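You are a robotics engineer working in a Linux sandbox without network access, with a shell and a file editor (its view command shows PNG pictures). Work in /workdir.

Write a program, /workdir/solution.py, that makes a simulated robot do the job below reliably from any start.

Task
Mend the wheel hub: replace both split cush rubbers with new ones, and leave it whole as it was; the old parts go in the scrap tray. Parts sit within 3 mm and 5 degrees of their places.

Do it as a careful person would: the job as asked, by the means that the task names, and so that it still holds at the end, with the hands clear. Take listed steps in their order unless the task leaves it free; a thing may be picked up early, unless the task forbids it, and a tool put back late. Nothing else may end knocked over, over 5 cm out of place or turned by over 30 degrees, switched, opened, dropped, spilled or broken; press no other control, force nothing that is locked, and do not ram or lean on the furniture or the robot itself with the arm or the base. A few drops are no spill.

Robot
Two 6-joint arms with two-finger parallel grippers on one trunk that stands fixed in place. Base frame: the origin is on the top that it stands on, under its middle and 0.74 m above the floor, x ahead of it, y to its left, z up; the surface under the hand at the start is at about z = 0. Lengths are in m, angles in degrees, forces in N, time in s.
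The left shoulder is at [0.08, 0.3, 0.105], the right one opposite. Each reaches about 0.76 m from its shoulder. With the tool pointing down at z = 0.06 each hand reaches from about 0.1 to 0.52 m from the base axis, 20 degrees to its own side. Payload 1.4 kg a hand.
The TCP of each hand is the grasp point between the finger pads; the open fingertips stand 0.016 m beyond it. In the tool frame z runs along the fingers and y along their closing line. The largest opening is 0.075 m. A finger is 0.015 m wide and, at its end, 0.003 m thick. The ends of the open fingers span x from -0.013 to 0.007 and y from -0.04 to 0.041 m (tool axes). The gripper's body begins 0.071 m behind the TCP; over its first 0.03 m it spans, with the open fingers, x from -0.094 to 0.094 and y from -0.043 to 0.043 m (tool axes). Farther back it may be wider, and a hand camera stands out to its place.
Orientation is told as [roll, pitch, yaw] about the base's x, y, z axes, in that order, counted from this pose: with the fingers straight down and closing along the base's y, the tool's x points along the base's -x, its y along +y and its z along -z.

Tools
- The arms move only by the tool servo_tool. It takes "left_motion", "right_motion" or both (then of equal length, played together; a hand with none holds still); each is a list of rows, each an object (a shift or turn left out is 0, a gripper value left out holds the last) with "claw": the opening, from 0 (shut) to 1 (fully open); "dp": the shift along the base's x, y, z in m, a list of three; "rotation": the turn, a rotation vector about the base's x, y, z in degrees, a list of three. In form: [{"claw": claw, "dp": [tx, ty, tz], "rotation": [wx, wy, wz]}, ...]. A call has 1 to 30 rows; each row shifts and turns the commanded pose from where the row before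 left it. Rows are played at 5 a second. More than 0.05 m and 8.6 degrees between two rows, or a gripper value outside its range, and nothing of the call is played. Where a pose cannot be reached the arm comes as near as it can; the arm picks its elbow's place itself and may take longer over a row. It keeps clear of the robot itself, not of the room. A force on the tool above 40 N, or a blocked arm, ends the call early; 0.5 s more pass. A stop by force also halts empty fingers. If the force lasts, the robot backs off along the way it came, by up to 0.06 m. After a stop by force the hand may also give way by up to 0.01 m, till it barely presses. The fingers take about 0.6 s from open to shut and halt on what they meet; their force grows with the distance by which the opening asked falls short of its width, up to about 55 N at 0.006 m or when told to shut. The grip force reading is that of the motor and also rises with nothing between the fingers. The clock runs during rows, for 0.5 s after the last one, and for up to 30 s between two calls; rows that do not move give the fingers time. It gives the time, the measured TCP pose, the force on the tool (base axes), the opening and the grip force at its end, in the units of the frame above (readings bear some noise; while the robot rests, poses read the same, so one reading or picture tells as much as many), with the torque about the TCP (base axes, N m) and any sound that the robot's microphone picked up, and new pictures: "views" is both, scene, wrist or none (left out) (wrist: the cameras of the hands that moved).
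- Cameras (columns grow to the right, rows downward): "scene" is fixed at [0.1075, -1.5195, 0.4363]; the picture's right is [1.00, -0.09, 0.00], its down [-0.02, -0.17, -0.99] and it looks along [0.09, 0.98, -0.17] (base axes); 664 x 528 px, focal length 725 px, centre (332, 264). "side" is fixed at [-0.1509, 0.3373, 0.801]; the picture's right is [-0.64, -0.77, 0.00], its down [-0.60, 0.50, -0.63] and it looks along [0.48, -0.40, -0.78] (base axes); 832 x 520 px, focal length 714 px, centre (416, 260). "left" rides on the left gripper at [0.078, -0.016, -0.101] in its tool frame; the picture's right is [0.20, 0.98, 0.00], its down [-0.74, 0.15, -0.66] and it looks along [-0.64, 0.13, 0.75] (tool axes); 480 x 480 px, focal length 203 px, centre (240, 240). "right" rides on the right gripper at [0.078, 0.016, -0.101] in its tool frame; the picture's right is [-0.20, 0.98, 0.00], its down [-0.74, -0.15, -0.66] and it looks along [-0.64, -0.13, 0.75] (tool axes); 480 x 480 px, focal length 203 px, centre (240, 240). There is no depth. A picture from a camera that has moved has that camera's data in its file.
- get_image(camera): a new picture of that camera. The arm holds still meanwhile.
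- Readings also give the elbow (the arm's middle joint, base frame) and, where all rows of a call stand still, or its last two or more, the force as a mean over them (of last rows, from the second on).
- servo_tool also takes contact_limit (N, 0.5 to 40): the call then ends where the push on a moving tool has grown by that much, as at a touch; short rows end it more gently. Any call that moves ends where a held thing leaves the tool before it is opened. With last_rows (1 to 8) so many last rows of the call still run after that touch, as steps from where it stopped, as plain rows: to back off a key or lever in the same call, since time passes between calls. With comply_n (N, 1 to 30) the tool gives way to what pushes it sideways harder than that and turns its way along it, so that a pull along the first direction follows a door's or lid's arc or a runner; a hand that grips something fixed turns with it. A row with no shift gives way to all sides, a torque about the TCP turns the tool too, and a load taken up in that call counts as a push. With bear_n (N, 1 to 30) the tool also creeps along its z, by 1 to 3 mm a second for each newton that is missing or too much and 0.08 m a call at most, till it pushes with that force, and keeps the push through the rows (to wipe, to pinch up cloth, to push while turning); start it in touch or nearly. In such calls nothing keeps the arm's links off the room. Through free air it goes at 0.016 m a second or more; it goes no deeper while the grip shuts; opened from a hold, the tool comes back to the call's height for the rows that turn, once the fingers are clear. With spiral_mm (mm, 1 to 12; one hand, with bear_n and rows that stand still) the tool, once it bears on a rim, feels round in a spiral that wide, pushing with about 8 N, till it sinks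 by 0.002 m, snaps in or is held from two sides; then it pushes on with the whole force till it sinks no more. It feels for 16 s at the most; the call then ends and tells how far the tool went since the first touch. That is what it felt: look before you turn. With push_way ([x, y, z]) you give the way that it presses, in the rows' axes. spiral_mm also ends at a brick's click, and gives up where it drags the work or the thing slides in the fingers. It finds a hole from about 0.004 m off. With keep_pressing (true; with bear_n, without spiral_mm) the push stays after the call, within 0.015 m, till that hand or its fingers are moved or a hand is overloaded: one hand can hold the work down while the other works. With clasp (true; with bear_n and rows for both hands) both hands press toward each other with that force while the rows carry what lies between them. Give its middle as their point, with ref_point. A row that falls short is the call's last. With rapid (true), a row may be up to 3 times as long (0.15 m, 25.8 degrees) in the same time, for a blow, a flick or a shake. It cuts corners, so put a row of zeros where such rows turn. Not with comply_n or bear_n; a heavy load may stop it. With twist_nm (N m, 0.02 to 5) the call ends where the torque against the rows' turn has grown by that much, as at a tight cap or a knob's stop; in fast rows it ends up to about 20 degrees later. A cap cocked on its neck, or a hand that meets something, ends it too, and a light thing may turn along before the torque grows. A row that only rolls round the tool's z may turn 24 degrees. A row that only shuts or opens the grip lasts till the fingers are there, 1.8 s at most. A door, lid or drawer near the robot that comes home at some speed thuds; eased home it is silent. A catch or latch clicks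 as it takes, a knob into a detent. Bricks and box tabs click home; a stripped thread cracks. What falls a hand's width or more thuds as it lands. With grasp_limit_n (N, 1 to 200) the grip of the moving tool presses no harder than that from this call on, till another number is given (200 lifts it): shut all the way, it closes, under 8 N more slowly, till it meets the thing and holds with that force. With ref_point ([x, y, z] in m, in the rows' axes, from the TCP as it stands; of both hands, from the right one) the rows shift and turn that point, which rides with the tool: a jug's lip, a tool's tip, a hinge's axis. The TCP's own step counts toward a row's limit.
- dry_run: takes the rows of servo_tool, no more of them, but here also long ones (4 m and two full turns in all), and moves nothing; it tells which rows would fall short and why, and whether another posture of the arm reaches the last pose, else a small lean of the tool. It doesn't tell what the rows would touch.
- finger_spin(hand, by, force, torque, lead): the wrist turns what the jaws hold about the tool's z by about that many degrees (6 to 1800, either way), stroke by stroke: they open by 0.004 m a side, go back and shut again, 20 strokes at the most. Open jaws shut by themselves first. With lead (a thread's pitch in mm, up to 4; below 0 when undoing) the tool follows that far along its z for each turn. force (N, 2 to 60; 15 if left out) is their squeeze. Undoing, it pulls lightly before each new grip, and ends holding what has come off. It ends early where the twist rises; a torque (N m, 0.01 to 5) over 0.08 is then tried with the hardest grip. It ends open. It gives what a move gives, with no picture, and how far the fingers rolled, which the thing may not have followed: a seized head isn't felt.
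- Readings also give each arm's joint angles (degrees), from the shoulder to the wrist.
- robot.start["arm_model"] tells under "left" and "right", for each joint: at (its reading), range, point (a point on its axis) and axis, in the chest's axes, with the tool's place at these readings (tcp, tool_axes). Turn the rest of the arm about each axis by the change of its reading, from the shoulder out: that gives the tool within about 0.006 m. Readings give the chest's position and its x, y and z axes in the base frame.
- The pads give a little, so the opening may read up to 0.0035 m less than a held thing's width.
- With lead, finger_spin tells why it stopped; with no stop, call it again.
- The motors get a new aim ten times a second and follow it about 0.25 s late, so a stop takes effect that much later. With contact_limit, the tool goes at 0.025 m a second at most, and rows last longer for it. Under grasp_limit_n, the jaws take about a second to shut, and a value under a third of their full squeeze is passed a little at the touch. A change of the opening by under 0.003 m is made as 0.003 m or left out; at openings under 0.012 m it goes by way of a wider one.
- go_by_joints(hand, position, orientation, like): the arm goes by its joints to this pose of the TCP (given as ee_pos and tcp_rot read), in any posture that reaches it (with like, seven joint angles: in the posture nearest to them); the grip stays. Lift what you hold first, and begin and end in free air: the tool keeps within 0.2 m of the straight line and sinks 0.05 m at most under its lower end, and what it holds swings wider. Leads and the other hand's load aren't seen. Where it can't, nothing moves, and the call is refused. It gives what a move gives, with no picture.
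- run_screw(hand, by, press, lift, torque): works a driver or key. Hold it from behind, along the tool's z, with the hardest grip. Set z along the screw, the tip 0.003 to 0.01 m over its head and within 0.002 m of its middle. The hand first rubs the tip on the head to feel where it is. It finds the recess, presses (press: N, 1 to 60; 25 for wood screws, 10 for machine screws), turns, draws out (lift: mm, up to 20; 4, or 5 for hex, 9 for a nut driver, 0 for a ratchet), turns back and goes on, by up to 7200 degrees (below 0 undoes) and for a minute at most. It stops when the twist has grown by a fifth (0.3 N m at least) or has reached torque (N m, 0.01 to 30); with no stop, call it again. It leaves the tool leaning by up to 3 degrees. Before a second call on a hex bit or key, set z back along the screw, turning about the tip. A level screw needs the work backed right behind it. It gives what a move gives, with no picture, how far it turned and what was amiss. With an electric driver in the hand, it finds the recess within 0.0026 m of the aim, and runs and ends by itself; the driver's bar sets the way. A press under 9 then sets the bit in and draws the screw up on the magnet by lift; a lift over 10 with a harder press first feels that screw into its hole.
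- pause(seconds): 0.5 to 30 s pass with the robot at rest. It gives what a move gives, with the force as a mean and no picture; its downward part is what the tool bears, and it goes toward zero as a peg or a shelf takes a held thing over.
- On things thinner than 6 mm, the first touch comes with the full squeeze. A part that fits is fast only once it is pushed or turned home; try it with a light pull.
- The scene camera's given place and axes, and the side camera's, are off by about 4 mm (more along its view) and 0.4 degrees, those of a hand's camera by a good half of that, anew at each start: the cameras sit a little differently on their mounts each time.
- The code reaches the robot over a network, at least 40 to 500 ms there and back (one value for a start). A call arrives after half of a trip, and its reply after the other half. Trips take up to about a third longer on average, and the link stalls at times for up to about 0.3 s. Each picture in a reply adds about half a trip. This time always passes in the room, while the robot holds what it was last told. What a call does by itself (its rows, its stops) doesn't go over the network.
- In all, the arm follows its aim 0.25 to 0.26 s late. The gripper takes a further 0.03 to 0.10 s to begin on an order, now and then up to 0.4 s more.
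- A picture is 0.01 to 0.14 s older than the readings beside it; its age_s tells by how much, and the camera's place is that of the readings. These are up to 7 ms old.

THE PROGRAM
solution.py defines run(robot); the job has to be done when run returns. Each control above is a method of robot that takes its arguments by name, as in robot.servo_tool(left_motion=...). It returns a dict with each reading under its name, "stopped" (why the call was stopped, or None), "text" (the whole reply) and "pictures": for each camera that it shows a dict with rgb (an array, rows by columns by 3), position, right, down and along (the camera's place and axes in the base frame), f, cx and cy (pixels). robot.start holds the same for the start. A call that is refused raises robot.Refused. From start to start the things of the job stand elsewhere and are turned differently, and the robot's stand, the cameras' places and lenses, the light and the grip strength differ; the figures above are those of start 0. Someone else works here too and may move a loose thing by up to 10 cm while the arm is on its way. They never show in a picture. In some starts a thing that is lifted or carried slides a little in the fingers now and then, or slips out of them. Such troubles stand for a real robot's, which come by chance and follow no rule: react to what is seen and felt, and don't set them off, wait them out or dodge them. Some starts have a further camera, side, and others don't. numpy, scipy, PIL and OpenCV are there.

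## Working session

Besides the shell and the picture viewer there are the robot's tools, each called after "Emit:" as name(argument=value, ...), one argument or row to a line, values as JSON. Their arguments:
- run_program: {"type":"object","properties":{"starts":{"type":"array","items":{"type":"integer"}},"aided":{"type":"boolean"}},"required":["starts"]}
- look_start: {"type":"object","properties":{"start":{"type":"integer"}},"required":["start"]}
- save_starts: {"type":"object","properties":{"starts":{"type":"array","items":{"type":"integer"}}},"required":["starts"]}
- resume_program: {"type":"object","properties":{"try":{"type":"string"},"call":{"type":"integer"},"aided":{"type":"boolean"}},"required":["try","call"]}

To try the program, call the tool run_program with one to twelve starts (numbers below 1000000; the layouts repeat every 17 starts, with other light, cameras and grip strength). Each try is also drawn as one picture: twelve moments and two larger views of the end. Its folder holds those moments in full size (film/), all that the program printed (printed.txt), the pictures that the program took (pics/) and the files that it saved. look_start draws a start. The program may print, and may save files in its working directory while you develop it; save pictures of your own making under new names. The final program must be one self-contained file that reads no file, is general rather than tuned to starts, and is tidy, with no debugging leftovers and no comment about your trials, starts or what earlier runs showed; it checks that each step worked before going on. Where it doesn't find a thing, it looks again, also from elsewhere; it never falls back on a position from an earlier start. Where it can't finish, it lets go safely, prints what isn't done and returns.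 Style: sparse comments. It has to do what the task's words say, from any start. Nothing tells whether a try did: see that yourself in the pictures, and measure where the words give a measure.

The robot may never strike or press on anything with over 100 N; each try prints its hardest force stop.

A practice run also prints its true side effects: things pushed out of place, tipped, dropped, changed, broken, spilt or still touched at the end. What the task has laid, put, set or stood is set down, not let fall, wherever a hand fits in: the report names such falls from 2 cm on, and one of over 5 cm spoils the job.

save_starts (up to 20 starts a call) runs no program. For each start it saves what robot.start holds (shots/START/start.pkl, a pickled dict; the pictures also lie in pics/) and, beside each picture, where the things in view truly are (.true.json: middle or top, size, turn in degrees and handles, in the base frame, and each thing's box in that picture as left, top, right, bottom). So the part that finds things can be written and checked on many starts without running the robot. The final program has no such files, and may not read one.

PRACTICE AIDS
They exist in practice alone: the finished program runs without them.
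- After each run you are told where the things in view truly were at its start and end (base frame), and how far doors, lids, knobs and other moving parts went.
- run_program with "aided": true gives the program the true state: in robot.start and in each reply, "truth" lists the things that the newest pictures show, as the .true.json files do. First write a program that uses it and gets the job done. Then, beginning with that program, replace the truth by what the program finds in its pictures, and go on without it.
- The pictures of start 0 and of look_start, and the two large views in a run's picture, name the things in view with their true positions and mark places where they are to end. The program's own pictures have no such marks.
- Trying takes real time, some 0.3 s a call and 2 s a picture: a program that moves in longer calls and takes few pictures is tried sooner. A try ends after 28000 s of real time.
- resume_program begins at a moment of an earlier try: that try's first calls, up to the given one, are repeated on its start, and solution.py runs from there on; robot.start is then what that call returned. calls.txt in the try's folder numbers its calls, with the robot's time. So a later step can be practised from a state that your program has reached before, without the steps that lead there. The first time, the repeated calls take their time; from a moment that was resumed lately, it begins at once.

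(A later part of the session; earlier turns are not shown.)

```bash
cd /workdir && cat src/4_kinematics.py src/5_arm.py src/6_scene.py
```

```text
JOINT_RANGE = np.array([(-148, 173), (-88, 118), (25, 175), (-88, 88), (2, 178), (-118, 118)]) * DEG
SHOULDER, UPPER_ARM, FOREARM = np.array([0.02, 0, 0.105]), 0.264, np.array([-0.06, 0, 0.245])
WRIST_LINK, TCP_OFFSET, DOWN = 0.074, np.array([0.044, 0, 0.1663]), np.diag([-1.0, 1, -1])
OPEN, TIP = 0.075, np.array([0, 0, 0.016])

# Balls (x, y, z, radius) that fill the links.
UPPER_BALLS = np.array([(0, 0, z, 0.042) for z in np.linspace(0.06, UPPER_ARM, 5)])
FORE_BALLS = np.array([(-0.06, 0, z, 0.042) for z in np.linspace(0.04, 0.245, 5)])
WRIST_BALLS = np.array([(0, 0, 0.035, 0.04), (-0.051, 0, 0.07, 0.04)])


def hand_balls(side, opening):
    w = opening / 2
    half = np.array([(-0.002, w + 0.003, 0.009, 0.008), (-0.005, w + 0.006, -0.01, 0.012),
                     (-0.012, w + 0.01, -0.033, 0.018), (-0.02, w + 0.012, -0.058, 0.02),
                     (-0.062, w + 0.012, -0.06, 0.022), (-0.025, 0.03, -0.085, 0.023), (-0.066, 0.03, -0.085, 0.025)])
    middle = [(-0.044, 0, -0.12, 0.034), (-0.044, 0, -0.165, 0.036), (0.01, 0, -0.128, 0.014),
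              (0.045, -0.01 * side, -0.118, 0.014), (0.08, -0.016 * side, -0.105, 0.02)]
    return np.vstack([half, half * (1, -1, 1, 1), middle])


class Chain:
    """The geometry of an arm whose joints lie at their readings plus offsets."""

    def __init__(self, side, offsets=np.zeros(6), shift=np.zeros(3)):
        self.side, self.offsets, self.base = side, offsets, np.array([0.06, 0.3 * side, 0]) + shift

    def frames(self, q):
        q, side = np.moveaxis(q + self.offsets, -1, 0), self.side
        upper = pose(self.base, spin(Z, -side * q[0])) @ pose(SHOULDER, spin(Y, q[1]))
        fore = upper @ pose(Z * UPPER_ARM, spin(Y, q[2]))
        wrist = fore @ pose(FOREARM, spin(Y, q[3]))
        hand = wrist @ pose(Z * WRIST_LINK, spin(X, side * (np.pi / 2 - q[4])) @ spin(Z, -side * q[5]))
        return upper, fore, wrist, hand @ pose(TCP_OFFSET)

    def tool(self, q):
        return self.frames(q)[3]

    def joints(self, T):
        """Joint readings for a tool pose. Out of reach, the elbow's is out of its range."""
        x, y, z = np.moveaxis(apply(T, -TCP_OFFSET) - self.base, -1, 0)
        azimuth = np.arctan2(y, x)
        R = spin(Z, -azimuth) @ T[..., :3, :3]
        pitch = np.arctan2(R[..., 0, 2], R[..., 2, 2]) % (2 * np.pi)
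        out = np.hypot(x, y) - SHOULDER[0] - WRIST_LINK * np.sin(pitch)
        up = z - SHOULDER[2] - WRIST_LINK * np.cos(pitch)
        fore = norm(FOREARM)
        bend = np.arccos(np.clip((out ** 2 + up ** 2 - UPPER_ARM ** 2 - fore ** 2) / (2 * UPPER_ARM * fore), -1, 1))
        shoulder = np.arctan2(out, up) - np.arctan2(fore * np.sin(bend), UPPER_ARM + fore * np.cos(bend))
        elbow = bend - np.arctan2(FOREARM[0], FOREARM[2])
        return np.stack([-self.side * azimuth, shoulder, elbow, pitch - shoulder - elbow,
                         np.pi / 2 + self.side * np.arcsin(np.clip(R[..., 1, 2], -1, 1)),
                         -self.side * np.arctan2(R[..., 1, 0], R[..., 1, 1])], -1) - self.offsets

    def balls(self, q, hand):
        """Centres and radii of the balls that fill the arm, from the upper arm to the hand."""
        parts = UPPER_BALLS, FORE_BALLS, WRIST_BALLS, hand
        centres = [apply(frame, balls[:, :3]) for frame, balls in zip(self.frames(q), parts)]
        return np.concatenate(centres, -2), np.concatenate([balls[:, 3] for balls in parts])

    def perch(self, azimuth, reach, height, lean):
        """A posture in free air; the azimuth counts toward the robot's middle."""
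        yaw = -self.side * azimuth * DEG
        return within_range(self.joints(stance(self.base + polar(reach, yaw, height), yaw, lean * DEG)))


def joint_margin(q):
    return np.minimum(q - JOINT_RANGE[:, 0], JOINT_RANGE[:, 1] - q).min(-1)


def within_range(q):
    return np.clip(q, JOINT_RANGE[:, 0] + 1.5 * DEG, JOINT_RANGE[:, 1] - 1.5 * DEG)


def stance(point, yaw, lean, tool_point=(0, 0, 0)):
    """The tool pose with tool_point at point, the pads upright and the fingers leaning toward yaw."""
    return pose(point, spin(Z, yaw) @ spin(Y, -np.asarray(lean)) @ DOWN) @ pose(-np.asarray(tool_point))


def outside(*excess):
    """Signed distance from a convex body, given how far a point exceeds its bounds."""
    excess = np.array(np.broadcast_arrays(*excess))
    return norm(np.maximum(excess, 0), axis=0) + np.minimum(excess.max(0), 0)


def to_post(P, radius, top):
    return outside(norm(P[..., :2], axis=-1) - radius, P[..., 2] - top)


def to_rod(P, a, b, radius):
    share = np.clip(((P - a) * (b - a)).sum(-1, keepdims=True) / ((b - a) ** 2).sum(-1, keepdims=True), 0, 1)
    return norm(P - a - share * (b - a), axis=-1) - radius


def to_tray(P):
    x, y, z = np.moveaxis(np.abs(P), -1, 0)
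    return outside(np.abs(outside(x - TRAY_HALF[0] + 0.002, y - TRAY_HALF[1] + 0.002)) - 0.003, z - TRAY_H)


def to_leaflet(P):
    x, y, z = np.moveaxis(P, -1, 0)
    front = (z * LEAFLET_RUN - x * LEAFLET_H) / np.hypot(LEAFLET_RUN, LEAFLET_H)
    return outside(np.max([front, z - LEAFLET_H - 0.01, x - LEAFLET_DEPTH], 0), np.abs(y) - LEAFLET_HALF - 0.01)


def to_mast(P):
    return np.minimum(to_post(P, 0.055, 0.1), to_rod(P, 0.08 * Z, np.array([-0.18, 0, 0.56]), 0.025))


def gripper_outlines(opening):
    """Point sets in the tool frame whose outlines hide the gripper in its camera's picture."""
    outlines = [lattice([-0.1, -0.002], [-0.052, 0.052], [-0.11, -0.06]),
                lattice([-0.1, -0.005], [-0.045, 0.045], [-0.2, -0.1])]
    for side in (1, -1):
        root = (lattice([-0.085, 0.008], [0, 0.028], [-0.06]) + Y * opening / 2) * (1, side, 1)
        tip = (lattice([-0.004, 0.008], [0, 0.002], [0.016]) + Y * opening / 2) * (1, side, 1)
        outlines.append(np.vstack(finger_lines(side, opening) + [root, tip]))
    return outlines


class Arm:
    """One arm with its camera. read is the tool pose as the motors tell it, T the corrected one."""

    def __init__(self, robot, name):
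        self.robot, self.name, self.side = robot, name, 1 if name == "left" else -1
        self.chain = self.nominal = Chain(self.side)
        self.load = self.hold = self.shape = None
        self.mount_errors = []
        self.note(robot.start)
        self.aim, self.first_q, self.first_place = self.q, self.q, self.read[:3, 3]

    def note(self, reply):
        R = Rotation.from_euler("xyz", reply[f"{self.name}_tcp_rot"], degrees=True).as_matrix()
        self.read = pose(reply[f"{self.name}_ee_pos"], R @ DOWN)
        self.q = self.nominal.joints(self.read)
        self.width = float(reply[f"{self.name}_gripper_width"])
        self.force = np.array(reply[f"{self.name}_force"], float)
        self.picture = (reply.get("pictures") or {}).get(self.name)
        self.stopped = reply.get("stopped")
        record(self, reply)  # dbg

    @property
    def T(self):
        return self.chain.tool(self.q)

    @property
    def home(self):
        return self.chain.perch(-35, 0.2, 0.21, 25)

    def corrected(self, errors):
        """The chain with these joint offsets and this position error in the first posture."""
        drift = Chain(self.side, errors[:6]).tool(self.first_q)[:3, 3] - self.first_place
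        return Chain(self.side, errors[:6], errors[6:] - drift)

    def look(self):
        if self.picture is None:
            self.send([{"dp": [0, 0, 0]}], views="wrist")
        view, self.picture = View(self.picture), None
        view.T = inv(self.read) @ view.T
        if self.load is None and self.width > OPEN - 0.001:
            self.find_fingers(view)
        view.T = view.mount = pose(np.median(self.mount_errors or [0 * Z], 0)) @ view.T
        for points in gripper_outlines(self.width):
            view.cover(points)
        view.open = cv2.erode(view.open, np.ones((3, 3)))
        view.arm, view.q, view.T = self, self.q, self.T @ view.mount
        keep(self, view)  # dbg
        return view

    def find_fingers(self, view):
        T, quality = track(view, np.eye(4), lambda eye: finger_edges(self.width), 0 * Z,
                           (9, 7, 5, 4, 3, 2, 2), doubt=(0.005, 1e-4))
        view.drawn = []  # dbg
        if quality > 0.6:
            self.mount_errors.append(-T[:3, 3])

    def send(self, rows, **options):
        self.note(self.robot.servo_tool(**{f"{self.name}_motion": rows}, **options))

    def play(self, start, postures, opening=None, look=False, **options):
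        """Go on from the start posture through these postures, one a row."""
        poses = self.nominal.tool(np.vstack([start, postures, postures[-1]]))
        rows = [{"dp": (b - a)[:3, 3].tolist(), "rotation": (rotvec(b[:3, :3] @ a[:3, :3].T) / DEG).tolist()}
                for a, b in zip(poses, poses[1:])]
        if opening is not None:
            rows[0]["claw"] = min(1.0, opening / OPEN)
        for first in range(0, len(rows), 30):
            views = "wrist" if look and first + 30 >= len(rows) else "none"
            self.send(rows[first:first + 30], views=views, **options)
            if self.stopped:
                break
        self.aim = self.q if self.stopped else postures[-1]

    def follow(self, waypoints, **options):
        """Go by the joints from posture to posture."""
        pace, postures = 0.035 if self.load is None else 0.025, []
        for a, b in zip([self.q] + waypoints, waypoints):
            fine = self.nominal.tool(np.linspace(a, b, 9))
            shift = norm(np.diff(fine[:, :3, 3], axis=0), axis=1).max()
            angle = norm(rotvec(fine[1:, :3, :3] @ np.swapaxes(fine[:-1, :3, :3], 1, 2)), axis=1).max()
            postures.extend(np.linspace(a, b, int(8 * max(shift / pace, angle / (6 * DEG))) + 2)[1:])
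        self.play(self.q, postures, **options)

    def glide(self, *goals, pace=0.012, touching=False, **options):
        """Go straight to each tool pose. In touch, the way starts at the last aim, which the soft arm trails."""
        start, poses = self.aim if touching else self.q, []
        for a, b in zip((self.chain.tool(start),) + goals, goals):
            shift, angle = (b - a)[:3, 3], rotvec(b[:3, :3] @ a[:3, :3].T)
            rows = int(max(norm(shift) / pace, norm(angle) / (3 * DEG))) + 1
            share = np.minimum(np.arange(1, rows + (1 if b is goals[-1] else 4))[:, None] / rows, 1)
            poses.extend(pose(a[:3, 3] + share * shift, turn(share * angle) @ a[:3, :3]))
        self.play(start, within_range(self.chain.joints(np.array(poses))), **options)
        say("      glide off", ((self.T - b)[:3, 3] * 1000).round(1), (rotvec(self.T[:3, :3] @ b[:3, :3].T) / DEG).round(1))  # dbg

    def settle(self, goal, within=0.0008, **options):
        """Go to a tool pose in free air and correct what is left over."""
        for _ in range(3):
            self.glide(goal, **options)
            if norm((self.T - goal)[:3, 3]) < within or self.stopped:
                break

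    def grip(self, opening, force=200, look=False):
        self.send([{"claw": min(1.0, opening / OPEN)}, {"dp": [0, 0, 0]}],
                  grasp_limit_n=force, views="wrist" if look else "none")


class Calibration:
    """Learns the errors of both arms' readings from sights of parts that stand upright on the bench."""

    DOUBT = np.r_[np.array([0.4, 0.4, 0.4, 4, 3, 4]) * DEG, 0.003, 0.003, 0.003]

    def __init__(self, arms):
        self.arms, self.errors, self.sights = arms, np.zeros((2, 9)), []

    def learn(self, view, T, pivot, height, unmoved=False):
        """T has its pivot at this height; all unmoved sights show one and the same pose. Gives T corrected."""
        seen = inv(view.arm.chain.tool(view.q)) @ T
        known = sum(sight[0] is view.arm for sight in self.sights) > 1
        if tilt_of(T) > (4 if known else 14) * DEG or abs(apply(T, pivot)[2] - height) > (0.012 if known else 0.04):
            return T
        weight = min(1.0, 0.2 / norm(apply(T, pivot) - view.eye)) ** 1.5
        self.sights.append((view.arm, view.q, seen @ pose(pivot), height, weight, unmoved))
        self.sights = [sight for age, sight in enumerate(self.sights[::-1]) if sight[5] or age < 16][::-1]
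        arms, q, things, heights, weights, shared = (np.array(column) for column in zip(*self.sights))

        def misfit(errors):
            P = things.copy()
            for arm, own in zip(self.arms, errors.reshape(2, 9)):
                if (arms == arm).any():
                    P[arms == arm] = arm.corrected(own).tool(q[arms == arm]) @ things[arms == arm]
            level = np.column_stack([P[:, :2, 2] / (0.3 * DEG), (P[:, 2, 3] - heights) / 0.001]) * weights[:, None]
            flat = np.column_stack([P[:, :2, 3] / 0.0015, wrap(np.arctan2(P[:, 1, 0], P[:, 0, 0]) - yaw_of(T)) / (0.4 * DEG)])[shared]
            if shared.any():
                flat = (flat - np.average(flat, 0, weights[shared] ** 2)) * weights[shared, None]
            return np.r_[level.ravel(), flat.ravel(), (errors.reshape(2, 9) / self.DOUBT).ravel()]

        fit = least_squares(misfit, self.errors.ravel(), x_scale=np.tile(self.DOUBT, 2), loss="soft_l1", f_scale=2, max_nfev=12)
        self.errors = fit.x.reshape(2, 9)
        for arm, own in zip(self.arms, self.errors):
            arm.chain = arm.corrected(own)
        view.T = view.arm.chain.tool(view.q) @ view.mount
        own = self.errors[self.arms.index(view.arm)]  # dbg
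        say("      offsets", view.arm.name, (own[:6] / DEG).round(1), (own[6:] * 1000).round(1), "was", brief(T, pivot[2]), "now", brief(view.arm.chain.tool(view.q) @ seen, pivot[2]))  # dbg
        return view.arm.chain.tool(view.q) @ seen


class Thing:
    def __init__(self, kind, T):
        self.kind, self.T = kind, T

    @property
    def middle(self):
        return apply(self.T, Z * (PLATE_Z if self.kind == "carrier" else RUBBER_H / 2))

    @property
    def balls(self):
        if self.kind == "carrier":
            return np.vstack([np.column_stack([P, np.full(len(P), radius)]) for P, radius in
                              ((ring(0.076, PLATE_Z - 0.003, 14), 0.01), (POCKETS + Z * (PIN_Z + 0.007), 0.007))])
        return np.array([(0, 0, RUBBER_H / 2, 0.019)])

    def distance(self, P):
        local = apply(inv(self.T), P)
        if self.kind == "carrier":
            return np.minimum(to_post(local, TIP_R, BOLT_Z), to_post(local, BOSS_R, SPACER_Z))
        if self.kind == "hub":
            return np.minimum(to_post(local, FLANGE_R, FLANGE_Z), to_post(local, RIM_R, PROUD_Z))
        if self.kind == "tray":
            return to_tray(local)
        if self.kind == "leaflet":
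            return to_leaflet(local)
        return outside(norm(local[..., :2], axis=-1) - RUBBER_R, np.abs(local[..., 2] - RUBBER_H / 2) - RUBBER_H / 2)


class Planner:
    """Finds stances and routes that keep an arm clear of the things and of the robot."""

    def __init__(self, arms):
        self.arms, self.things = arms, []

    def gaps(self, arm, q, opening, skip=(), alone=False):
        """For each obstacle, how far the arm and its load stay from it in these postures."""
        hand = hand_balls(arm.side, opening)
        if arm.load is not None and arm.load not in skip:
            balls = arm.load.balls
            hand = np.vstack([hand, np.column_stack([apply(arm.hold, balls[:, :3]), balls[:, 3]])])
        P, radii = arm.chain.balls(q, hand)
        gaps = [P[..., 2], to_mast(P)]
        gaps += [thing.distance(P) for thing in self.things if thing not in skip and thing is not arm.load]
        other = self.arms[arm is self.arms[0]]
        centres, sizes = other.chain.balls(other.home if alone else other.q, hand_balls(other.side, OPEN))
        gaps.append((cdist(P.reshape(-1, 3), centres) - sizes).min(1).reshape(P.shape[:-1]) - 0.015)
        gaps = [(gap - radii).min(-1) for gap in gaps]
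        own = np.minimum(to_post(P - arm.nominal.base, 0.05, 0.15), to_rod(P, P[..., :1, :], P[..., 4:5, :], 0.035))
        return np.array(gaps + [(own - radii)[..., -len(hand):].min(-1)])

    def rate(self, arm, poses, heights, opening, skip=()):
        """The cost of working at each tool pose, coming straight down through these heights."""
        q = arm.chain.joints(pose(np.outer(heights, Z))[:, None] @ poses)
        margin = joint_margin(q).min(0)
        cost = ramp(margin, 10 * DEG, 0) + 0.3 * (q[0, :, 5] / 1.5) ** 2 + 0.4 * (q[0, :, 4] - np.pi / 2) ** 2
        cost += ramp(q[0, :, 2], 60 * DEG, 25 * DEG)
        cost[margin < 1.5 * DEG] = np.inf
        able = np.isfinite(cost)
        if able.any():
            gaps = self.gaps(arm, q[:, able], opening, skip, alone=True).min(1)
            cost[able] += np.where(gaps.min(0) > 0.001, 3 * (ramp(gaps[1:], 0.04, 0) ** 2).sum(0), np.inf)
        return cost

    def route(self, arm, goal, opening):
        """Postures that lead to the goal posture."""
        ends = np.array([arm.q, goal])
        T = arm.chain.tool(ends)
        inward = unit((arm.chain.base - T[:, :3, 3]) * (1, 1, 0))
        shifts = lattice([0, 0.04, 0.08, 0.14], [0, 0.06, 0.14])
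        vias = arm.chain.joints(pose(shifts[:, :1, None] * Z + shifts[:, 1:, None] * inward) @ T)
        vias = within_range(vias)
        vias[0] = ends
        least = np.minimum(self.gaps(arm, ends, opening).min(1) - 0.003, 0.008)

        def cost(a, b, n):
            q = np.linspace(a, b, n)
            gaps = self.gaps(arm, q, opening)
            length = norm(np.diff(arm.chain.tool(q)[..., :3, 3], axis=0), axis=-1).sum(0) + 0.1 * norm(b - a, axis=-1)
            near = (ramp(gaps, 0.045, 0) ** 2).sum(0).mean(0)
            return np.where((gaps.min(1).T > least).all(-1).T, length * (1 + 25 * near), np.inf)

        first, last = (cost(np.broadcast_to(ends[i], vias[:, i].shape), vias[:, i], 9) for i in (0, 1))
        total = first[:, None] + cost(*np.broadcast_arrays(vias[:, None, 0], vias[None, :, 1]), 25) + last
        if not np.isfinite(total.min()):
            return None
        i, j = np.unravel_index(total.argmin(), total.shape)
        say("      route", shifts[i], shifts[j], round(total.min(), 2))  # dbg
        return [vias[i, 0]] * bool(i) + [vias[j, 1]] * bool(j) + [goal]
```

```bash
cd /workdir && cat src/7_job.py src/9_dbg.py
```

```text
PERCHES = [(40, 0.22, 0.22, 25), (45, 0.17, 0.18, 5), (-25, 0.17, 0.18, 10), (95, 0.15, 0.18, 5),
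           (5, 0.22, 0.22, 25), (70, 0.22, 0.22, 25), (-95, 0.15, 0.18, 5)]
YAWS = np.arange(-180, 180, 10) * DEG
LEANS = np.array([0, 8, 16, 26, 38]) * DEG
RUBBER_GAP, CARRIER_GAP, GRIP_DEPTH = 0.042, 0.06, 0.009
SOFT_GRIP = 16
NUDGES = np.array([(0, 0), (1, 0), (-1, 0), (0, 1), (0, -1), (2, 0), (-2, 0)]) * 0.0022


class Bench(Planner):
    """What is known of the things on the bench, and the ways of looking at them."""

    def __init__(self, robot):
        super().__init__([Arm(robot, "left"), Arm(robot, "right")])
        self.robot, self.calibration = robot, Calibration(self.arms)
        self.hub = self.carrier = self.tray = self.leaflet = self.bare = None
        self.kinds = [None] * 5

    def add(self, kind, T):
        self.things.append(Thing(kind, T))
        return self.things[-1]

    def seat(self, pocket):
        return self.hub.T @ pose(POCKETS[pocket] + Z * SEAT_Z)

    def in_tray(self, place):
        return (np.abs(apply(inv(self.tray.T), place)[:2]) < TRAY_HALF).all()

    def loose(self, kind):
        return [thing for thing in self.things if thing.kind == kind and not self.in_tray(thing.middle)]

    def travel(self, arm, q, opening=None, look=True):
        route = self.route(arm, q, max(arm.width, opening or 0))
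        if route is None:
            raise Retry("there is no clear way for the arm")
        arm.follow(route, opening=opening, look=look)
        if norm((arm.read - arm.nominal.tool(q))[:3, 3]) > 0.02:
            raise Retry("the arm did not get there")

    def hover(self, arm, goal, height, opening=None, look=True):
        other = self.arms[arm is self.arms[0]]
        if norm(other.q - other.home) > 0.15:
            self.travel(other, other.home, look=False)
        self.travel(arm, within_range(arm.chain.joints(raised(goal, height))), opening, look)

    def survey(self):
        fixed = [View(picture) for name, picture in self.robot.start["pictures"].items() if name not in ("left", "right")]
        first, views = [arm.look() for arm in self.arms], []
        for arm in self.arms:
            up = within_range(arm.chain.joints(raised(arm.T, max(0, 0.16 - arm.T[2, 3]))))
            arm.follow([up, arm.chain.perch(0, *PERCHES[0][1:]), arm.chain.perch(*PERCHES[0])], look=True)
            views.append(arm.look())
        for guess in spot(fixed + views, CARRIER_DISC):
            for view in views:
                T = find_carrier(view, guess, (0.03, 0.06))
                if T is not None:
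                    guess = self.calibration.learn(view, T, Z * PLATE_Z, PLATE_Z, unmoved=True)
                    self.carrier = self.carrier or self.add("carrier", guess)
            if self.carrier:
                break
        self.carrier.T = guess
        self.hub = self.add("hub", guess)
        for view in first + views:
            view.T = view.arm.chain.tool(view.q) @ view.mount
        self.leaflet = self.add("leaflet", find_leaflet(first + views, guess))
        self.tray = self.add("tray", find_tray(views + fixed))
        self.bare = bare_bench(views + fixed)
        self.find_loose("good", 2, views + fixed)

    def find_loose(self, kind, count, views=()):
        """Look from more and more places until so many rubbers are found on the bench."""
        views = list(views)
        for perch in PERCHES[1:]:
            for arm in self.arms:
                try:
                    self.hover(arm, arm.chain.tool(arm.chain.perch(*perch)), 0, OPEN)
                    views.append(arm.look())
                except Retry:
                    continue
            self.bare |= bare_bench(views)
            for thing in self.loose(kind):
                self.things.remove(thing)
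            for place, score in spot_rubbers(views, kind):
                say("      spot", place, round(score, 2), self.free(place))  # dbg
                if self.free(place) and score > 0.6:
                    self.add(kind, upright(place))
            if len(self.loose(kind)) >= count:
                return
        raise Stuck(f"a {kind} rubber is not to be seen")

    def free(self, place):
        P = np.r_[place, 0.005]
        bases = any(abs(P[0] - arm.nominal.base[0]) < 0.05 and abs(P[1] - arm.nominal.base[1]) < 0.115 for arm in self.arms)
        return not bases and to_mast(P) > 0.01 and all(thing.distance(P) > 0.005 for thing in self.things)

    @property
    def closed(self):
        return norm((self.carrier.T - self.hub.T)[:3, 3]) < 0.03

    def see_carrier(self, arm):
        view, closed = arm.look(), self.closed
        T = find_carrier(view, self.carrier.T)
        if T is None:
            raise Retry("the carrier is not in sight")
        self.carrier.T = self.calibration.learn(view, T, Z * PLATE_Z, PLATE_Z - PIN_Z * (not closed))
        if closed:
            self.hub.T = self.carrier.T
        return self.carrier.T

    def see_hub(self, view):
        T = track_hub(view, self.hub.T, self.kinds) if any(self.kinds) else None
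        if T is None:
            T = find_hub(view, self.hub.T)
            if T is None:
                raise Retry("the hub is not in sight")
            self.kinds = pocket_kinds(view, T)
        self.hub.T = T if view.arm.load else self.calibration.learn(view, T, Z * FACE_Z, FACE_Z)
        return self.hub.T

    def see_rubber(self, arm, rubber):
        T = find_rubber(arm.look(), rubber.middle, rubber.kind, 0.13)
        if T is None:
            raise Retry("the rubber is not in sight")
        rubber.T = T
        return T

    def see_load(self, arm):
        """Measure how the thing sits in the fingers. Gives the view with that thing marked as hidden."""
        view, guess = arm.look(), arm.T @ arm.hold
        if arm.width < (0.04 if arm.load is self.carrier else 0.018):
            raise Retry(f"the fingers lost the {arm.load.kind}")
        if arm.load is self.carrier:
            T = find_carrier(view, guess, (0.015, 0.03))
            if T is None:
                raise Retry("the carrier is not seen in the fingers")
        else:
            P = squashed(arm)
            T, quality = track(view, guess, lambda eye: silhouette(eye, P, STEP[arm.load.kind]), Z * RUBBER_H / 2,
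                               (6, 4, 3, 2, 2), (0.001, 0.002))
            say("      held", round(quality, 2), brief(inv(guess) @ T))  # dbg
        view.cover(apply(T, CARRIER if arm.load is self.carrier else RUBBER * 1.05))
        arm.load.T, arm.hold = T, inv(arm.T) @ T
        say("      hold", brief(arm.hold), "world", brief(T))  # dbg
        return view


class Job(Bench):
    def best(self, arm, poses, hover, opening, skip, extra=0.0):
        cost = self.rate(arm, poses, (0, hover), opening, skip) + extra
        return cost.min(), poses[cost.argmin()]

    def seize(self, arm, thing, grip, see, heights, opening, force):
        """Come down on a thing, looking at each height. grip is the tool pose for where it is thought to be."""
        local = inv(thing.T) @ grip
        self.hover(arm, grip, heights[0], opening)
        for height in heights[1:] + (0,):
            planned, thing.T = thing.T, see()
            if norm((thing.T - planned)[:3, 3]) > 0.02:
                raise Retry(f"the {thing.kind} has moved")
            if height:
                arm.glide(raised(thing.T @ local, height), look=True)
        arm.settle(thing.T @ local, 0.0012, contact_limit=12)
        if norm((arm.T - thing.T @ local)[:3, 3]) > 0.004:
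            raise Retry(f"the fingers did not get round the {thing.kind}")
        arm.grip(0, force)
        arm.load, arm.hold = thing, inv(arm.T) @ thing.T

    def let_go(self, arm, rise):
        arm.load.T = arm.T @ arm.hold
        arm.grip(CARRIER_GAP if arm.load is self.carrier else RUBBER_GAP)
        arm.load = None
        arm.glide(raised(arm.T, rise), look=True)

    def take_carrier(self):
        T, closed = self.carrier.T, self.closed
        yaw, lean = lattice(yaw_of(T) + np.arange(40) * FIFTH / 8, LEANS).T
        grips = stance(apply(T, Z * 0.094), yaw, lean, TIP - 0.002 * X)
        options = []
        for arm in self.arms:
            cost = 4 * lean + 0.5 * np.abs(wrap(yaw - yaw_of(T) - np.pi, FIFTH))
            if not closed:
                cost += np.min([self.rate(arm, self.hub.T @ pose(R=spin(Z, k * FIFTH)) @ inv(T) @ grips, (0, 0.035),
                                          CARRIER_GAP, (self.hub, self.carrier)) for k in range(5)], 0)
            cost, grip = self.best(arm, grips, 0.04, CARRIER_GAP, (self.carrier, self.hub)[:1 + closed], cost)
            if closed and np.isfinite(cost):
                cost += self.parking(arm, inv(grip) @ T)[0]
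            options.append((cost, arm, grip))
        cost, arm, grip = min(options, key=lambda option: option[0])
        say("  take carrier", arm.name, [round(float(o[0]), 2) for o in options], (arm.chain.joints(grip) / DEG).round())  # dbg
        if not np.isfinite(cost):
            raise Retry("no arm reaches the carrier")
        if not closed:
            self.hover(arm, self.mounting(arm, inv(grip) @ T) @ inv(T) @ grip, 0.025, OPEN)
            self.see_hub(arm.look())
        self.seize(arm, self.carrier, grip, lambda: self.see_carrier(arm), (0.05, 0.016), CARRIER_GAP, 200)
        goal = raised(arm.T, 0.036)
        arm.glide(goal, pace=0.006)
        arm.glide(goal, look=True)
        self.see_load(arm)
        return arm

    def mounting(self, arm, hold):
        places = self.hub.T @ pose(R=spin(Z, np.arange(5) * FIFTH))
        return self.best(arm, places @ inv(hold), 0.035, CARRIER_GAP, (self.hub, self.carrier))[1] @ hold

    def parking(self, arm, hold):
        room = cv2.distanceTransform(self.bare.astype(np.uint8), cv2.DIST_L2, 5)[::4, ::4] * CELL
        P, room = BENCH[::4, ::4][room > 0.09], room[room > 0.09]
        gap = np.min([thing.distance(P) - (thing.kind == "good") * 0.025 for thing in self.things if thing is not self.carrier], 0)
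        cost = 3 * norm(P - self.hub.T[:3, 3], axis=1) + 2 * ramp(np.minimum(gap, room + 0.01), 0.135, 0.09) ** 2
        order = np.argsort(cost)
        order = order[gap[order] > 0.092][:120]
        if not len(order):
            return np.inf, None
        out = np.arctan2(*(P[order] - arm.chain.base)[:, 1::-1].T)
        yaw = out[:, None] + np.array([0, -30, 30, -60, 60]) * DEG - yaw_of(inv(hold) @ pose(R=DOWN))
        places = pose(P[order, None] - Z * PIN_Z, spin(Z, yaw)).reshape(-1, 4, 4)
        return self.best(arm, places @ inv(hold), 0.09, CARRIER_GAP, (self.carrier,), np.repeat(cost[order], 5))

    def park(self, arm):
        cost, goal = self.parking(arm, arm.hold)
        if not np.isfinite(cost):
            raise Stuck("there is no room for the carrier")
        place = goal @ arm.hold
        say("  park", brief(place), round(cost, 2))  # dbg
        self.hover(arm, goal, 0.045)
        self.see_load(arm)
        arm.glide(raised(place @ inv(arm.hold), 0.01))
        arm.glide(raised(place @ inv(arm.hold), -0.003), pace=0.004)
        self.let_go(arm, 0.06)
        self.see_carrier(arm)

    def inspect(self):
        options = []
        for arm in self.arms:
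            out = unit((self.hub.T[:3, 3] - arm.chain.base) * (1, 1, 0))
            cost, goal = self.best(arm, stance(self.hub.T[:3, 3] + 0.02 * out + 0.165 * Z, YAWS, 20 * DEG), 0, OPEN, ())
            options.append((cost + norm((arm.T - goal)[:3, 3]), arm, goal))
        _, arm, goal = min(options, key=lambda option: option[0])
        self.hover(arm, goal, 0, OPEN)
        view = arm.look()
        self.kinds = pocket_kinds(view, self.see_hub(view))
        say("  pockets", self.kinds)  # dbg
        return view

    def plan_move(self, source, targets, skips):
        """The arm and its two stances for carrying an upright rubber."""
        options = []
        for arm, lean in itertools.product(self.arms, LEANS):
            tip = Z * (RUBBER_H - GRIP_DEPTH + 0.004 * np.sin(lean))
            (a, pick), (b, place) = (self.best(arm, np.vstack([stance(apply(T, tip), YAWS, lean, TIP) for T in poses]),
                                               0.045, RUBBER_GAP, skip) for poses, skip in zip(([source], targets), skips))
            options.append((a + b + 4 * lean, arm, pick, place))
        cost, arm, pick, place = min(options, key=lambda option: option[0])
        say("  move", arm.name, round(cost, 2), "lean", round(tilt_of(pick @ pose(R=DOWN)) / DEG), (arm.chain.joints(pick) / DEG).round(), (arm.chain.joints(place) / DEG).round())  # dbg
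        if not np.isfinite(cost):
            raise Retry("no arm can carry the rubber there")
        return arm, pick, place

    def tray_places(self):
        places = [self.tray.T @ pose((x, 0, TRAY_FLOOR)) for x in (0.028, -0.028)]
        return [T for T in places if all(thing.distance(T[:3, 3]) > 0.025 for thing in self.things if thing.kind == "split")]

    def scrap(self, pocket):
        arm, pick, place = self.plan_move(self.seat(pocket), self.tray_places(), ((self.hub,), ()))
        rubber = Thing("split", self.seat(pocket))
        self.seize(arm, rubber, pick, lambda: (self.see_hub(arm.look()), self.seat(pocket))[1], (0.045, 0.016), RUBBER_GAP, 200)
        self.things.append(rubber)
        start = arm.T
        for height in (0.005, 0.01, 0.015, 0.02):  # dbg
            arm.glide(raised(start, height), pace=0.005, touching=True)  # dbg
        say("  pull", [r[1][arm.name + "_force"][2] for r in RECORDS[-4:]])  # dbg
        arm.glide(raised(start, 0.045), pace=0.006, touching=True, look=True)
        self.kinds[pocket] = "empty"
        self.see_hub(self.see_load(arm))
        self.hover(arm, place, 0.07)
        tray = find_tray([self.see_load(arm)])
        if tray is None or norm((tray - self.tray.T)[:3, 3]) > 0.015:
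            raise Retry("the tray has moved")
        goal = onto(place, arm.hold, min(self.tray_places(), key=lambda T: norm((T - place)[:3, 3])))
        goal = pose((tray - self.tray.T)[:3, 3]) @ goal
        arm.glide(raised(goal, 0.035))
        arm.glide(raised(goal, 0.005))
        arm.glide(raised(goal, -0.003), pace=0.005, contact_limit=6)
        self.let_go(arm, 0.07)
        arm.look()

    def refill(self, pocket):
        rubber = self.loose("good")[0]
        arm, pick, place = self.plan_move(rubber.T, [self.seat(pocket)], ((rubber,), (self.hub,)))
        self.seize(arm, rubber, pick, lambda: self.see_rubber(arm, rubber), (0.09, 0.02), RUBBER_GAP, SOFT_GRIP)
        arm.glide(raised(arm.T, 0.06), look=True)
        self.see_load(arm)
        self.hover(arm, place, 0.05)
        self.insert(arm, pocket)

    def insert(self, arm, pocket):
        def goal_now():
            self.see_hub(self.see_load(arm))
            say("    in pocket frame", brief(inv(self.seat(pocket)) @ arm.load.T))  # dbg
            return onto(arm.T, arm.hold, self.seat(pocket))

        def height_now():
            view = arm.look()
            self.see_hub(view)
            seat = self.seat(pocket)
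            return seat_height(view, pose(seat[:3, 3], (arm.T @ arm.hold)[:3, :3]), squashed(arm))

        arm.glide(raised(goal_now(), 0.026), look=True)
        for nudge in NUDGES:
            self.kinds[pocket] = "empty"
            goal = pose(arm.T[:3, :2] @ nudge * (1, 1, 0)) @ goal_now()
            self.kinds[pocket] = None
            arm.settle(raised(goal, 0.018))
            arm.glide(raised(goal, 0.01), pace=0.004, look=True)
            before = height_now()
            arm.glide(raised(goal, 0.005), pace=0.003, touching=True, look=True)
            height = height_now()
            say("  entry", nudge, round(before * 1000, 1), round(height * 1000, 1), arm.force)  # dbg
            if height < before - 0.0007:
                break
            arm.glide(raised(goal, 0.024), touching=True, look=True)
        else:
            raise Retry("the rubber does not enter its pocket")
        arm.grip(0, 35)
        for extra in (0.008, 0.011, 0.014):
            arm.glide(raised(goal, -extra), raised(goal, -0.001), pace=0.004, touching=True, look=True)
            height = height_now()
            say("  pushed", extra, round(height * 1000, 1), arm.force)  # dbg
            if height < 0.0006:
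                break
        self.things.remove(arm.load)
        self.kinds[pocket] = "good"
        self.let_go(arm, 0.03)
        view = arm.look()
        self.see_hub(view)
        say("  seat error", round(1000 * seat_height(view, self.seat(pocket)), 1))  # dbg

    def mount(self, arm):
        place = self.mounting(arm, arm.hold)
        self.hover(arm, place @ inv(arm.hold), 0.035)
        for nudge in NUDGES:
            self.see_load(arm)
            goal = pose(arm.T[:3, :2] @ nudge * (1, 1, 0)) @ place @ inv(arm.hold)
            arm.settle(raised(goal, 0.025))
            arm.glide(raised(goal, 0.011), pace=0.004, look=True)
            self.see_load(arm)
            height = (inv(place) @ self.carrier.T)[2, 3]
            say("  mount", nudge, round(height * 1000, 1), arm.force)  # dbg
            if height < 0.015:
                break
            arm.glide(raised(goal, 0.028), touching=True, look=True)
        else:
            raise Retry("the pins do not enter the rubbers")
        arm.glide(raised(goal, -0.004), pace=0.004, touching=True, look=True)
        self.see_load(arm)
        say("  mounted", brief(inv(place) @ self.carrier.T), arm.force)  # dbg
        self.let_go(arm, 0.05)
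        self.see_carrier(arm)
        say("  carrier", brief(inv(place) @ self.carrier.T))  # dbg

    def work(self):
        self.survey()
        self.park(self.take_carrier())
        self.inspect()
        for pocket in [i for i, kind in enumerate(self.kinds) if kind == "split"]:
            self.scrap(pocket)
            self.refill(pocket)
        view = self.inspect()
        say("  seat errors", [round(1000 * seat_height(view, self.seat(pocket)), 1) for pocket in range(5)])  # dbg
        self.mount(self.take_carrier())
        for arm in self.arms:
            self.travel(arm, arm.home, look=False)


def squashed(arm):
    """The shape of the rubber that the fingers squeeze."""
    across = inv(arm.hold)[:3, 1]
    return RUBBER - np.outer(RUBBER @ across, across) * max(0, 1 - (arm.width + 0.0007) / (2 * RUBBER_R))


def onto(tool, hold, target):
    """The tool pose, turned as little as can be, that brings a held round thing to the target."""
    T = pose(R=turn(np.cross((tool @ hold)[:3, 2], target[:3, 2]))) @ tool
    return pose((target - T @ hold)[:3, 3]) @ T


def run(robot):
    try:
        Job(robot).work()
    except Exception:
        import traceback
        say(traceback.format_exc()[-700:])
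        robot.get_image(camera="scene")
    finish()


import pickle, os, time
np.set_printoptions(precision=4, suppress=True, linewidth=200)
QUIET = ["      pocket"]
RECORDS, VIEWS, LINES = [], [], []
TRUTH = {}


def say(*a):
    LINES.append(" ".join(str(x) for x in a))
    if not str(a[0]).startswith("    "):
        print(*a)


def brief(T, z=0.0):
    return f"{(apply(T, Z * z) * 1000).round(1)} rot {np.degrees(rotvec(T[:3, :3])).round(1)}"


def record(arm, reply):
    RECORDS.append((arm.name, {k: v for k, v in reply.items() if k != "pictures"}))
    n = arm.name
    say(f"    [{len(RECORDS) - 2}] t {reply.get('time')} {n} {reply[n + '_ee_pos']} {reply[n + '_tcp_rot']} F {reply[n + '_force']} w {reply[n + '_gripper_width']} {reply[n + '_grasp_force']}",
        str(reply.get("stopped") or "")[:150], reply.get("sound") or "")
    if reply.get("truth"):
        new = [f"{t['name'][:7]} {t['centre']} {t['yaw']} {t['tilt']}" for t in reply["truth"] if "centre" in t and any(k in t["name"] for k in ("cush", "carrier", "spacer", "wheel hub", "tray")) and "leaflet" not in t["name"]]
        fresh = [t for t in new if t not in TRUTH]
        TRUTH.update({t: 1 for t in new})
        if fresh:
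            say("      TRUTH", "; ".join(fresh))


def keep(arm, view):
    VIEWS.append((len(RECORDS) - 2, arm.name, view, arm.T, arm.width))
    if len(VIEWS) > 12:
        flush(len(VIEWS) - 12)


def flush(upto):
    for i in range(upto):
        if VIEWS[i] is not None:
            n, name, view, T, width = VIEWS[i]
            cv2.imwrite(f"o{n:03d}_{name}.jpg", overlay(view, 2, 3)[..., ::-1], [cv2.IMWRITE_JPEG_QUALITY, 85])
            KEPT.append(dict(n=n, name=name, T=view.T, tool=T, width=width, position=view.picture["position"]))
            VIEWS[i] = None


KEPT = []


def finish():
    flush(len(VIEWS))
    open("log.txt", "w").write("\n".join(LINES) + "\n")
    pickle.dump((RECORDS, KEPT), open("log.pkl", "wb"))


def overlay(view, k=2, last=3):
    im = cv2.resize(np.clip(255 * (np.asarray(view.picture["rgb"]) / 255) ** 0.8, 0, 255).astype(np.uint8), None, fx=k, fy=k, interpolation=cv2.INTER_CUBIC)
    hid = cv2.resize(view.open, None, fx=k, fy=k, interpolation=cv2.INTER_NEAREST) < 0.5
    im[..., 2][hid] = np.minimum(255, im[..., 2][hid].astype(int) + 45)
    for uv, ok in getattr(view, "drawn", [])[-last:]:
        for u, o in zip((uv + 0.5) * k - 0.5, ok):
            if np.abs(u).max() < 5000:
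                cv2.circle(im, (int(round(u[0])), int(round(u[1]))), 1, (0, 255, 0) if o else (255, 0, 255), -1)
    return im
```

View /workdir/start0/pics/000_side.png

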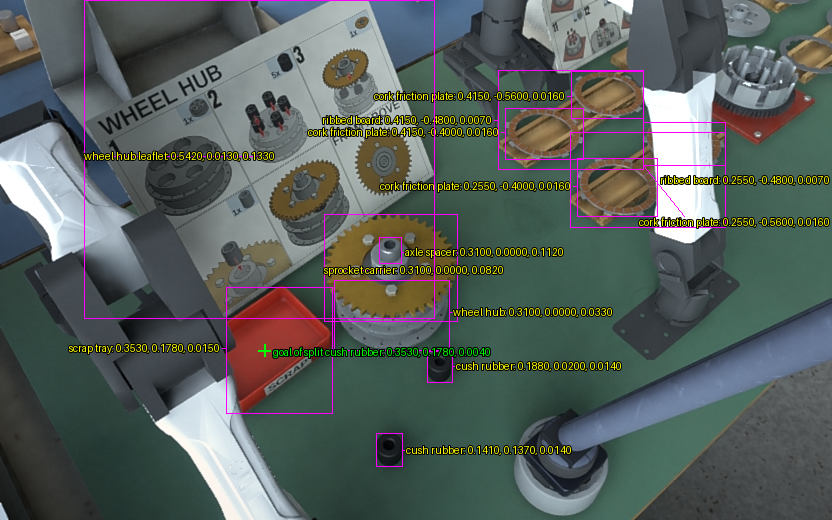

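```bash
cd /workdir && ls runs runs/012_start0 | head -80 && cat lg.py t_run.py t_truth.py build.py mont.py && python3 lg.py 012_start0 84 104
```

```text
runs:
002_start0
003_start0
004_start0
005_start1
005_start14
005_start16
005_start2
005_start8
005_start9
006_start14
006_start8
007_start0
008_start0
009_start0
010_start0
011_start0
012_start0
012_start1

runs/012_start0:
calls.txt
film
film.png
log.pkl
log.txt
o000_left.jpg
o000_right.jpg
o001_left.jpg
o002_right.jpg
o004_left.jpg
o006_right.jpg
o007_right.jpg
o008_right.jpg
o013_right.jpg
o014_right.jpg
o018_right.jpg
o019_right.jpg
o021_left.jpg
o022_left.jpg
o029_left.jpg
o030_left.jpg
o035_left.jpg
o036_left.jpg
o037_left.jpg
o040_left.jpg
o042_left.jpg
o043_left.jpg
o045_left.jpg
o046_left.jpg
o048_left.jpg
o050_left.jpg
o051_left.jpg
o052_left.jpg
o059_left.jpg
o060_left.jpg
o065_left.jpg
o067_right.jpg
o068_right.jpg
o072_right.jpg
o073_right.jpg
o074_right.jpg
o076_right.jpg
o077_right.jpg
o079_right.jpg
o080_right.jpg
o082_right.jpg
o083_right.jpg
o084_right.jpg
o085_right.jpg
o086_right.jpg
o090_right.jpg
o091_right.jpg
o095_right.jpg
o096_right.jpg
o099_right.jpg
o100_right.jpg
o103_right.jpg
o104_right.jpg
o106_right.jpg
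import sys,re
run=sys.argv[1]; a=int(sys.argv[2]); b=int(sys.argv[3]); skip=sys.argv[4:] or ['offsets','route','glide off','spot']
n=-1
for l in open(run+'/log.txt' if '/' in run else __import__('glob').glob(f'runs/{run}*')[0]+'/log.txt'):
    m=re.match(r'    \[(-?\d+)\]',l)
    if m: n=int(m.group(1))
    if a<=n<=b and not any(l.strip().startswith(k) for k in skip): print(re.sub(r' +',' ',l.rstrip()).replace('[ ','[').replace(', ',' ')[:210])
import pickle, glob, json, numpy as np, cv2
import solution as S, util
def views(run):
    """n -> View as the program had it"""
    R,K=pickle.load(open(run+'/log.pkl','rb'))
    pics=[(f[:-5],json.load(open(f))) for f in sorted(glob.glob(run+'/pics/*.json')) if 'true' not in f]
    out={}
    for k in K:
        for f,d in pics:
            if f.endswith(k['name']) and np.allclose(d['position'],k['position'],atol=1e-6):
                v=S.View(util.load(f)); 
                v.T=S.inv(k['tool'])@k['T']
                for p in S.gripper_outlines(k['width']): v.cover(p)
                v.open=cv2.erode(v.open,np.ones((3,3))); v.T=k['T']; v.tool=k['tool']; v.width=k['width']; v.file=f
                v.truth=R[k['n']+1][1].get('truth'); out[k['n']]=v; break
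    return out
import glob,json
def truth(S):
    out={}
    for f in glob.glob(f'shots/{S%17}/pics/*.true.json'):
        d=json.load(open(f))
        for t in (d if isinstance(d,list) else d.get('things',d)):
            if 'centre' in t: out[(t['name'],tuple(t['centre']))]=t
    return list(out.values())
import glob,sys
final=len(sys.argv)>1 and sys.argv[1]=='final'
out=''
for f in sorted(glob.glob('src/*.py')):
    if final and 'dbg' in f: continue
    out+=''.join(l for l in open(f) if not (final and l.rstrip().endswith('# dbg')))
if len(sys.argv)>1 and not final: out+=open(sys.argv[1]).read()
open('solution.py','w').write(out); compile(out,'solution.py','exec')
import sys
from PIL import Image, ImageDraw
def mont(files,out,cols=3,scale=1.0):
    ims=[Image.open(f).convert('RGB') for f in files]
    w=int(max(i.size[0] for i in ims)*scale); h=int(max(i.size[1] for i in ims)*scale)
    M=Image.new('RGB',(w*min(cols,len(ims)),h*((len(ims)+cols-1)//cols)))
    for k,(f,i) in enumerate(zip(files,ims)):
        i=i.resize((int(i.size[0]*scale),int(i.size[1]*scale)),Image.LANCZOS)
        ImageDraw.Draw(i).text((3,3),f.split('/')[-1],fill='yellow')
        M.paste(i,((k%cols)*w,(k//cols)*h))
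    M.save(out)
if __name__=='__main__':
    mont(sys.argv[3:],'v/m.png',int(sys.argv[1]),float(sys.argv[2]))
 [84] t 181.3 right [0.3109 -0.008 0.1355] [1.6 -6.8 39.1] F [-3.2 -3.3 -2.3] w 0.0748 0.1
 hub [314.7 -0.5 62.1] rot [0.2 -0.2 0. ] 0.88
 [85] t 184.2 right [0.244 -0.2012 0.1039] [1.0 -6.6 30.4] F [0.2 0.3 0.5] w 0.06 0.0
 carrier [249.7 -197.7 33.5] rot [-0.4 0.1 -11. ] 0.93
 [86] t 185.8 right [0.2471 -0.2021 0.0706] [1.6 -6.4 28.1] F [-0.5 0.1 0.8] w 0.06 0.0
 carrier [249.4 -197.4 33. ] rot [-0.3 0.1 -10.8] 0.9
 [87] t 187.5 right [0.2456 -0.2024 0.0538] [1.6 -6.4 27.8] F [0.1 0.8 1.3] w 0.06 0.0
 [88] t 188.7 right [0.2452 -0.2023 0.0534] [1.7 -6.3 27.8] F [0.4 0.6 0.6] w 0.0476 54.8
 TRUTH sprocke [0.248 -0.198 0.026] -101.0 0; axle sp [0.248 -0.198 0.056] -101.0 0
 [89] t 190.8 right [0.2457 -0.203 0.0854] [1.7 -6.1 27.8] F [-0.3 -0.1 -8.0] w 0.0476 55.0
 TRUTH sprocke [0.248 -0.199 0.058] -101.0 0; axle sp [0.248 -0.199 0.088] -101.0 0
 [90] t 191.8 right [0.2445 -0.2026 0.0902] [1.7 -6.1 27.9] F [0.2 -0.1 -8.5] w 0.0476 55.5
 TRUTH sprocke [0.247 -0.199 0.062] -101.0 0; axle sp [0.248 -0.199 0.092] -101.0 0
 carrier [248.6 -197.6 69.8] rot [-0.3 0.3 -10.6] 0.9
 hold [11. -1.1 109.1] rot [53.5 -164.1 -4.4] world [248.1 -198. -20.2] rot [-0.3 0.3 -10.6]
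 [91] t 196.2 right [0.3111 -0.0098 0.1438] [1.3 -6.5 38.6] F [-3.4 -4.9 -9.1] w 0.0476 55.1
 TRUTH sprocke [0.311 -0.001 0.114] -91.0 0; axle sp [0.311 -0.001 0.144] -91.0 0
 carrier [314.9 -1. 122.7] rot [-0.2 -0.1 0. ] 0.82
 hold [11.5 -1.3 109. ] rot [53.5 -163.7 -4.5] world [315. -1.3 32.7] rot [-0.2 -0.1 0. ]
 [92] t 197.4 right [0.3105 -0.0107 0.1359] [1.6 -6.7 38.5] F [3.7 3.8 -4.5] w 0.0476 54.6
 TRUTH sprocke [0.31 -0.002 0.106] -91.0 0; axle sp [0.31 -0.001 0.135] -91.0 0
 [93] t 198.4 right [0.3105 -0.009 0.1369] [1.6 -6.9 38.6] F [-2.9 -1.8 -8.3] w 0.0476 54.9
 TRUTH sprocke [0.311 -0.001 0.107] -91.0 0; axle sp [0.311 0.0 0.137] -91.0 0
 [94] t 199.4 right [0.3105 -0.0099 0.1348] [1.6 -6.7 38.5] F [0.9 1.2 -5.3] w 0.0476 55.0
 TRUTH sprocke [0.311 -0.001 0.105] -91.0 0
 [95] t 200.9 right [0.3121 -0.0086 0.1261] [1.7 -7.6 38.9] F [-0.9 0.9 1.8] w 0.0476 54.9
 TRUTH cush ru [0.273 -0.027 0.062] 162.0 1; sprocke [0.311 0.0 0.098] -90.0 2; axle sp [0.312 0.001 0.128] -90.0 2
 carrier [314.7 0.3 105.5] rot [-0.7 2.1 0.2] 0.78
 hold [17.5 -0. 107.8] rot [52.8 -160.6 -5.3] world [311.4 -0.9 15.5] rot [-0.7 2.1 0.2]
 mount [0. 0.] 15.9 [-0.9 0.9 1.8]
 [96] t 202.3 right [0.3118 -0.0087 0.1381] [1.7 -7.0 38.8] F [-2.5 -2.2 -9.5] w 0.0476 55.5
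 TRUTH sprocke [0.311 0.0 0.108] -90.0 3; axle sp [0.312 0.001 0.138] -90.0 3
 carrier [314.8 0.2 117.5] rot [-1.1 2.8 0.2] 0.8
 hold [17.3 -0.1 107.7] rot [52.7 -160.5 -5.3] world [310.5 -1.6 27.6] rot [-1.1 2.8 0.2]
 [97] t 203.7 right [0.308 -0.0125 0.1339] [0.7 -9.3 38.7] F [2.8 3.4 -5.2] w 0.0476 54.6
 TRUTH sprocke [0.309 -0.005 0.104] -91.0 1; axle sp [0.309 -0.004 0.134] -91.0 1
 [98] t 204.7 right [0.3083 -0.0119 0.1345] [0.7 -10.3 38.7] F [3.5 2.5 -5.7] w 0.0476 55.0
 TRUTH sprocke [0.31 -0.004 0.105] -91.0 0; axle sp [0.309 -0.003 0.135] -91.0 0
 [99] t 206.2 right [0.31 -0.0102 0.1268] [1.3 -10.9 38.9] F [2.5 1.8 2.9] w 0.0476 54.9
 TRUTH sprocke [0.31 -0.001 0.099] -91.0 1; axle sp [0.31 0.0 0.129] -90.0 1
 carrier [313.8 -0.6 106.8] rot [0.7 -0.4 -0. ] 0.84
 hold [17.9 -0.2 107.7] rot [52.9 -160.2 -5.6] world [314.4 0.6 16.8] rot [0.7 -0.4 -0. ]
 mount [0.0022 0. ] 17.2 [2.5 1.8 2.9]
 [100] t 207.6 right [0.3093 -0.0116 0.1392] [1.1 -10.2 39.0] F [-3.0 -2.1 -7.2] w 0.0476 54.5
 TRUTH sprocke [0.309 -0.002 0.11] -91.0 0; axle sp [0.309 -0.002 0.14] -90.0 0
 carrier [313.3 -2.2 119. ] rot [0.2 0.1 -0. ] 0.81
 hold [17.7 -0.3 107.8] rot [53. -160.1 -5.5] world [313.2 -1.9 29. ] rot [0.2 0.1 -0. ]
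 [101] t 208.8 right [0.3117 -0.0098 0.1352] [0.8 -10.2 39.0] F [-2.2 -2.4 -7.3] w 0.0476 54.5
 TRUTH sprocke [0.312 -0.001 0.106] -91.0 0; axle sp [0.312 0.0 0.136] -90.0 0
 [102] t 209.8 right [0.3123 -0.0094 0.1341] [0.9 -10.3 39.0] F [4.5 6.5 -4.4] w 0.0476 54.9
 TRUTH sprocke [0.312 0.0 0.105] -91.0 0; axle sp [0.312 0.001 0.135] -90.0 0
 [103] t 211.3 right [0.3106 -0.0096 0.121] [1.2 -9.9 39.2] F [1.6 3.2 -3.7] w 0.0476 55.0
 TRUTH cush ru [0.325 0.043 0.063] 93.0 1; sprocke [0.31 0.0 0.092] -90.0 1; axle sp [0.31 0.0 0.122] -90.0 1
 carrier [314.7 -0.2 100.8] rot [0.7 -0.2 0.2] 0.78
 hold [16.2 -0.2 108.1] rot [53.2 -160.9 -5. ] world [315. 0.9 10.8] rot [0.7 -0.2 0.2]
 mount [-0.0022 0. ] 11.2 [1.6 3.2 -3.7]
 [104] t 213.1 right [0.3105 -0.0094 0.1108] [1.3 -10.3 39.4] F [1.8 1.9 5.7] w 0.0474 55.1
 TRUTH sprocke [0.31 0.0 0.083] -90.0 1; axle sp [0.311 0.0 0.113] -90.0 1
 carrier [314.3 0.2 90.6] rot [0.4 0.4 0.3] 0.81
 hold [18. 0.1 107.8] rot [53.1 -159.8 -5.4] world [313.7 0.8 0.6] rot [0.4 0.4 0.3]
 mounted [-1.2 1.4 1. ] rot [0.2 0.6 0.2] [1.8 1.9 5.7]
```

```bash
cd /workdir && cp -r src src_v1 && python3 mont.py 3 0.45 runs/012_start0/o021_left.jpg runs/012_start0/o029_left.jpg runs/012_start0/o030_left.jpg runs/012_start0/o035_left.jpg runs/012_start0/o060_left.jpg runs/012_start0/o065_left.jpg && head -5 runs/012_start0/calls.txt | cut -c1-200 && ls runs/012_start0 | grep -v '^o'
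```

```text
1 3.5 s servo_tool
2 7.0 s servo_tool
3 11.9 s servo_tool
4 13.6 s servo_tool
5 17.4 s servo_tool
calls.txt
film
film.png
log.pkl
log.txt
pics
printed.txt
solution.py
```

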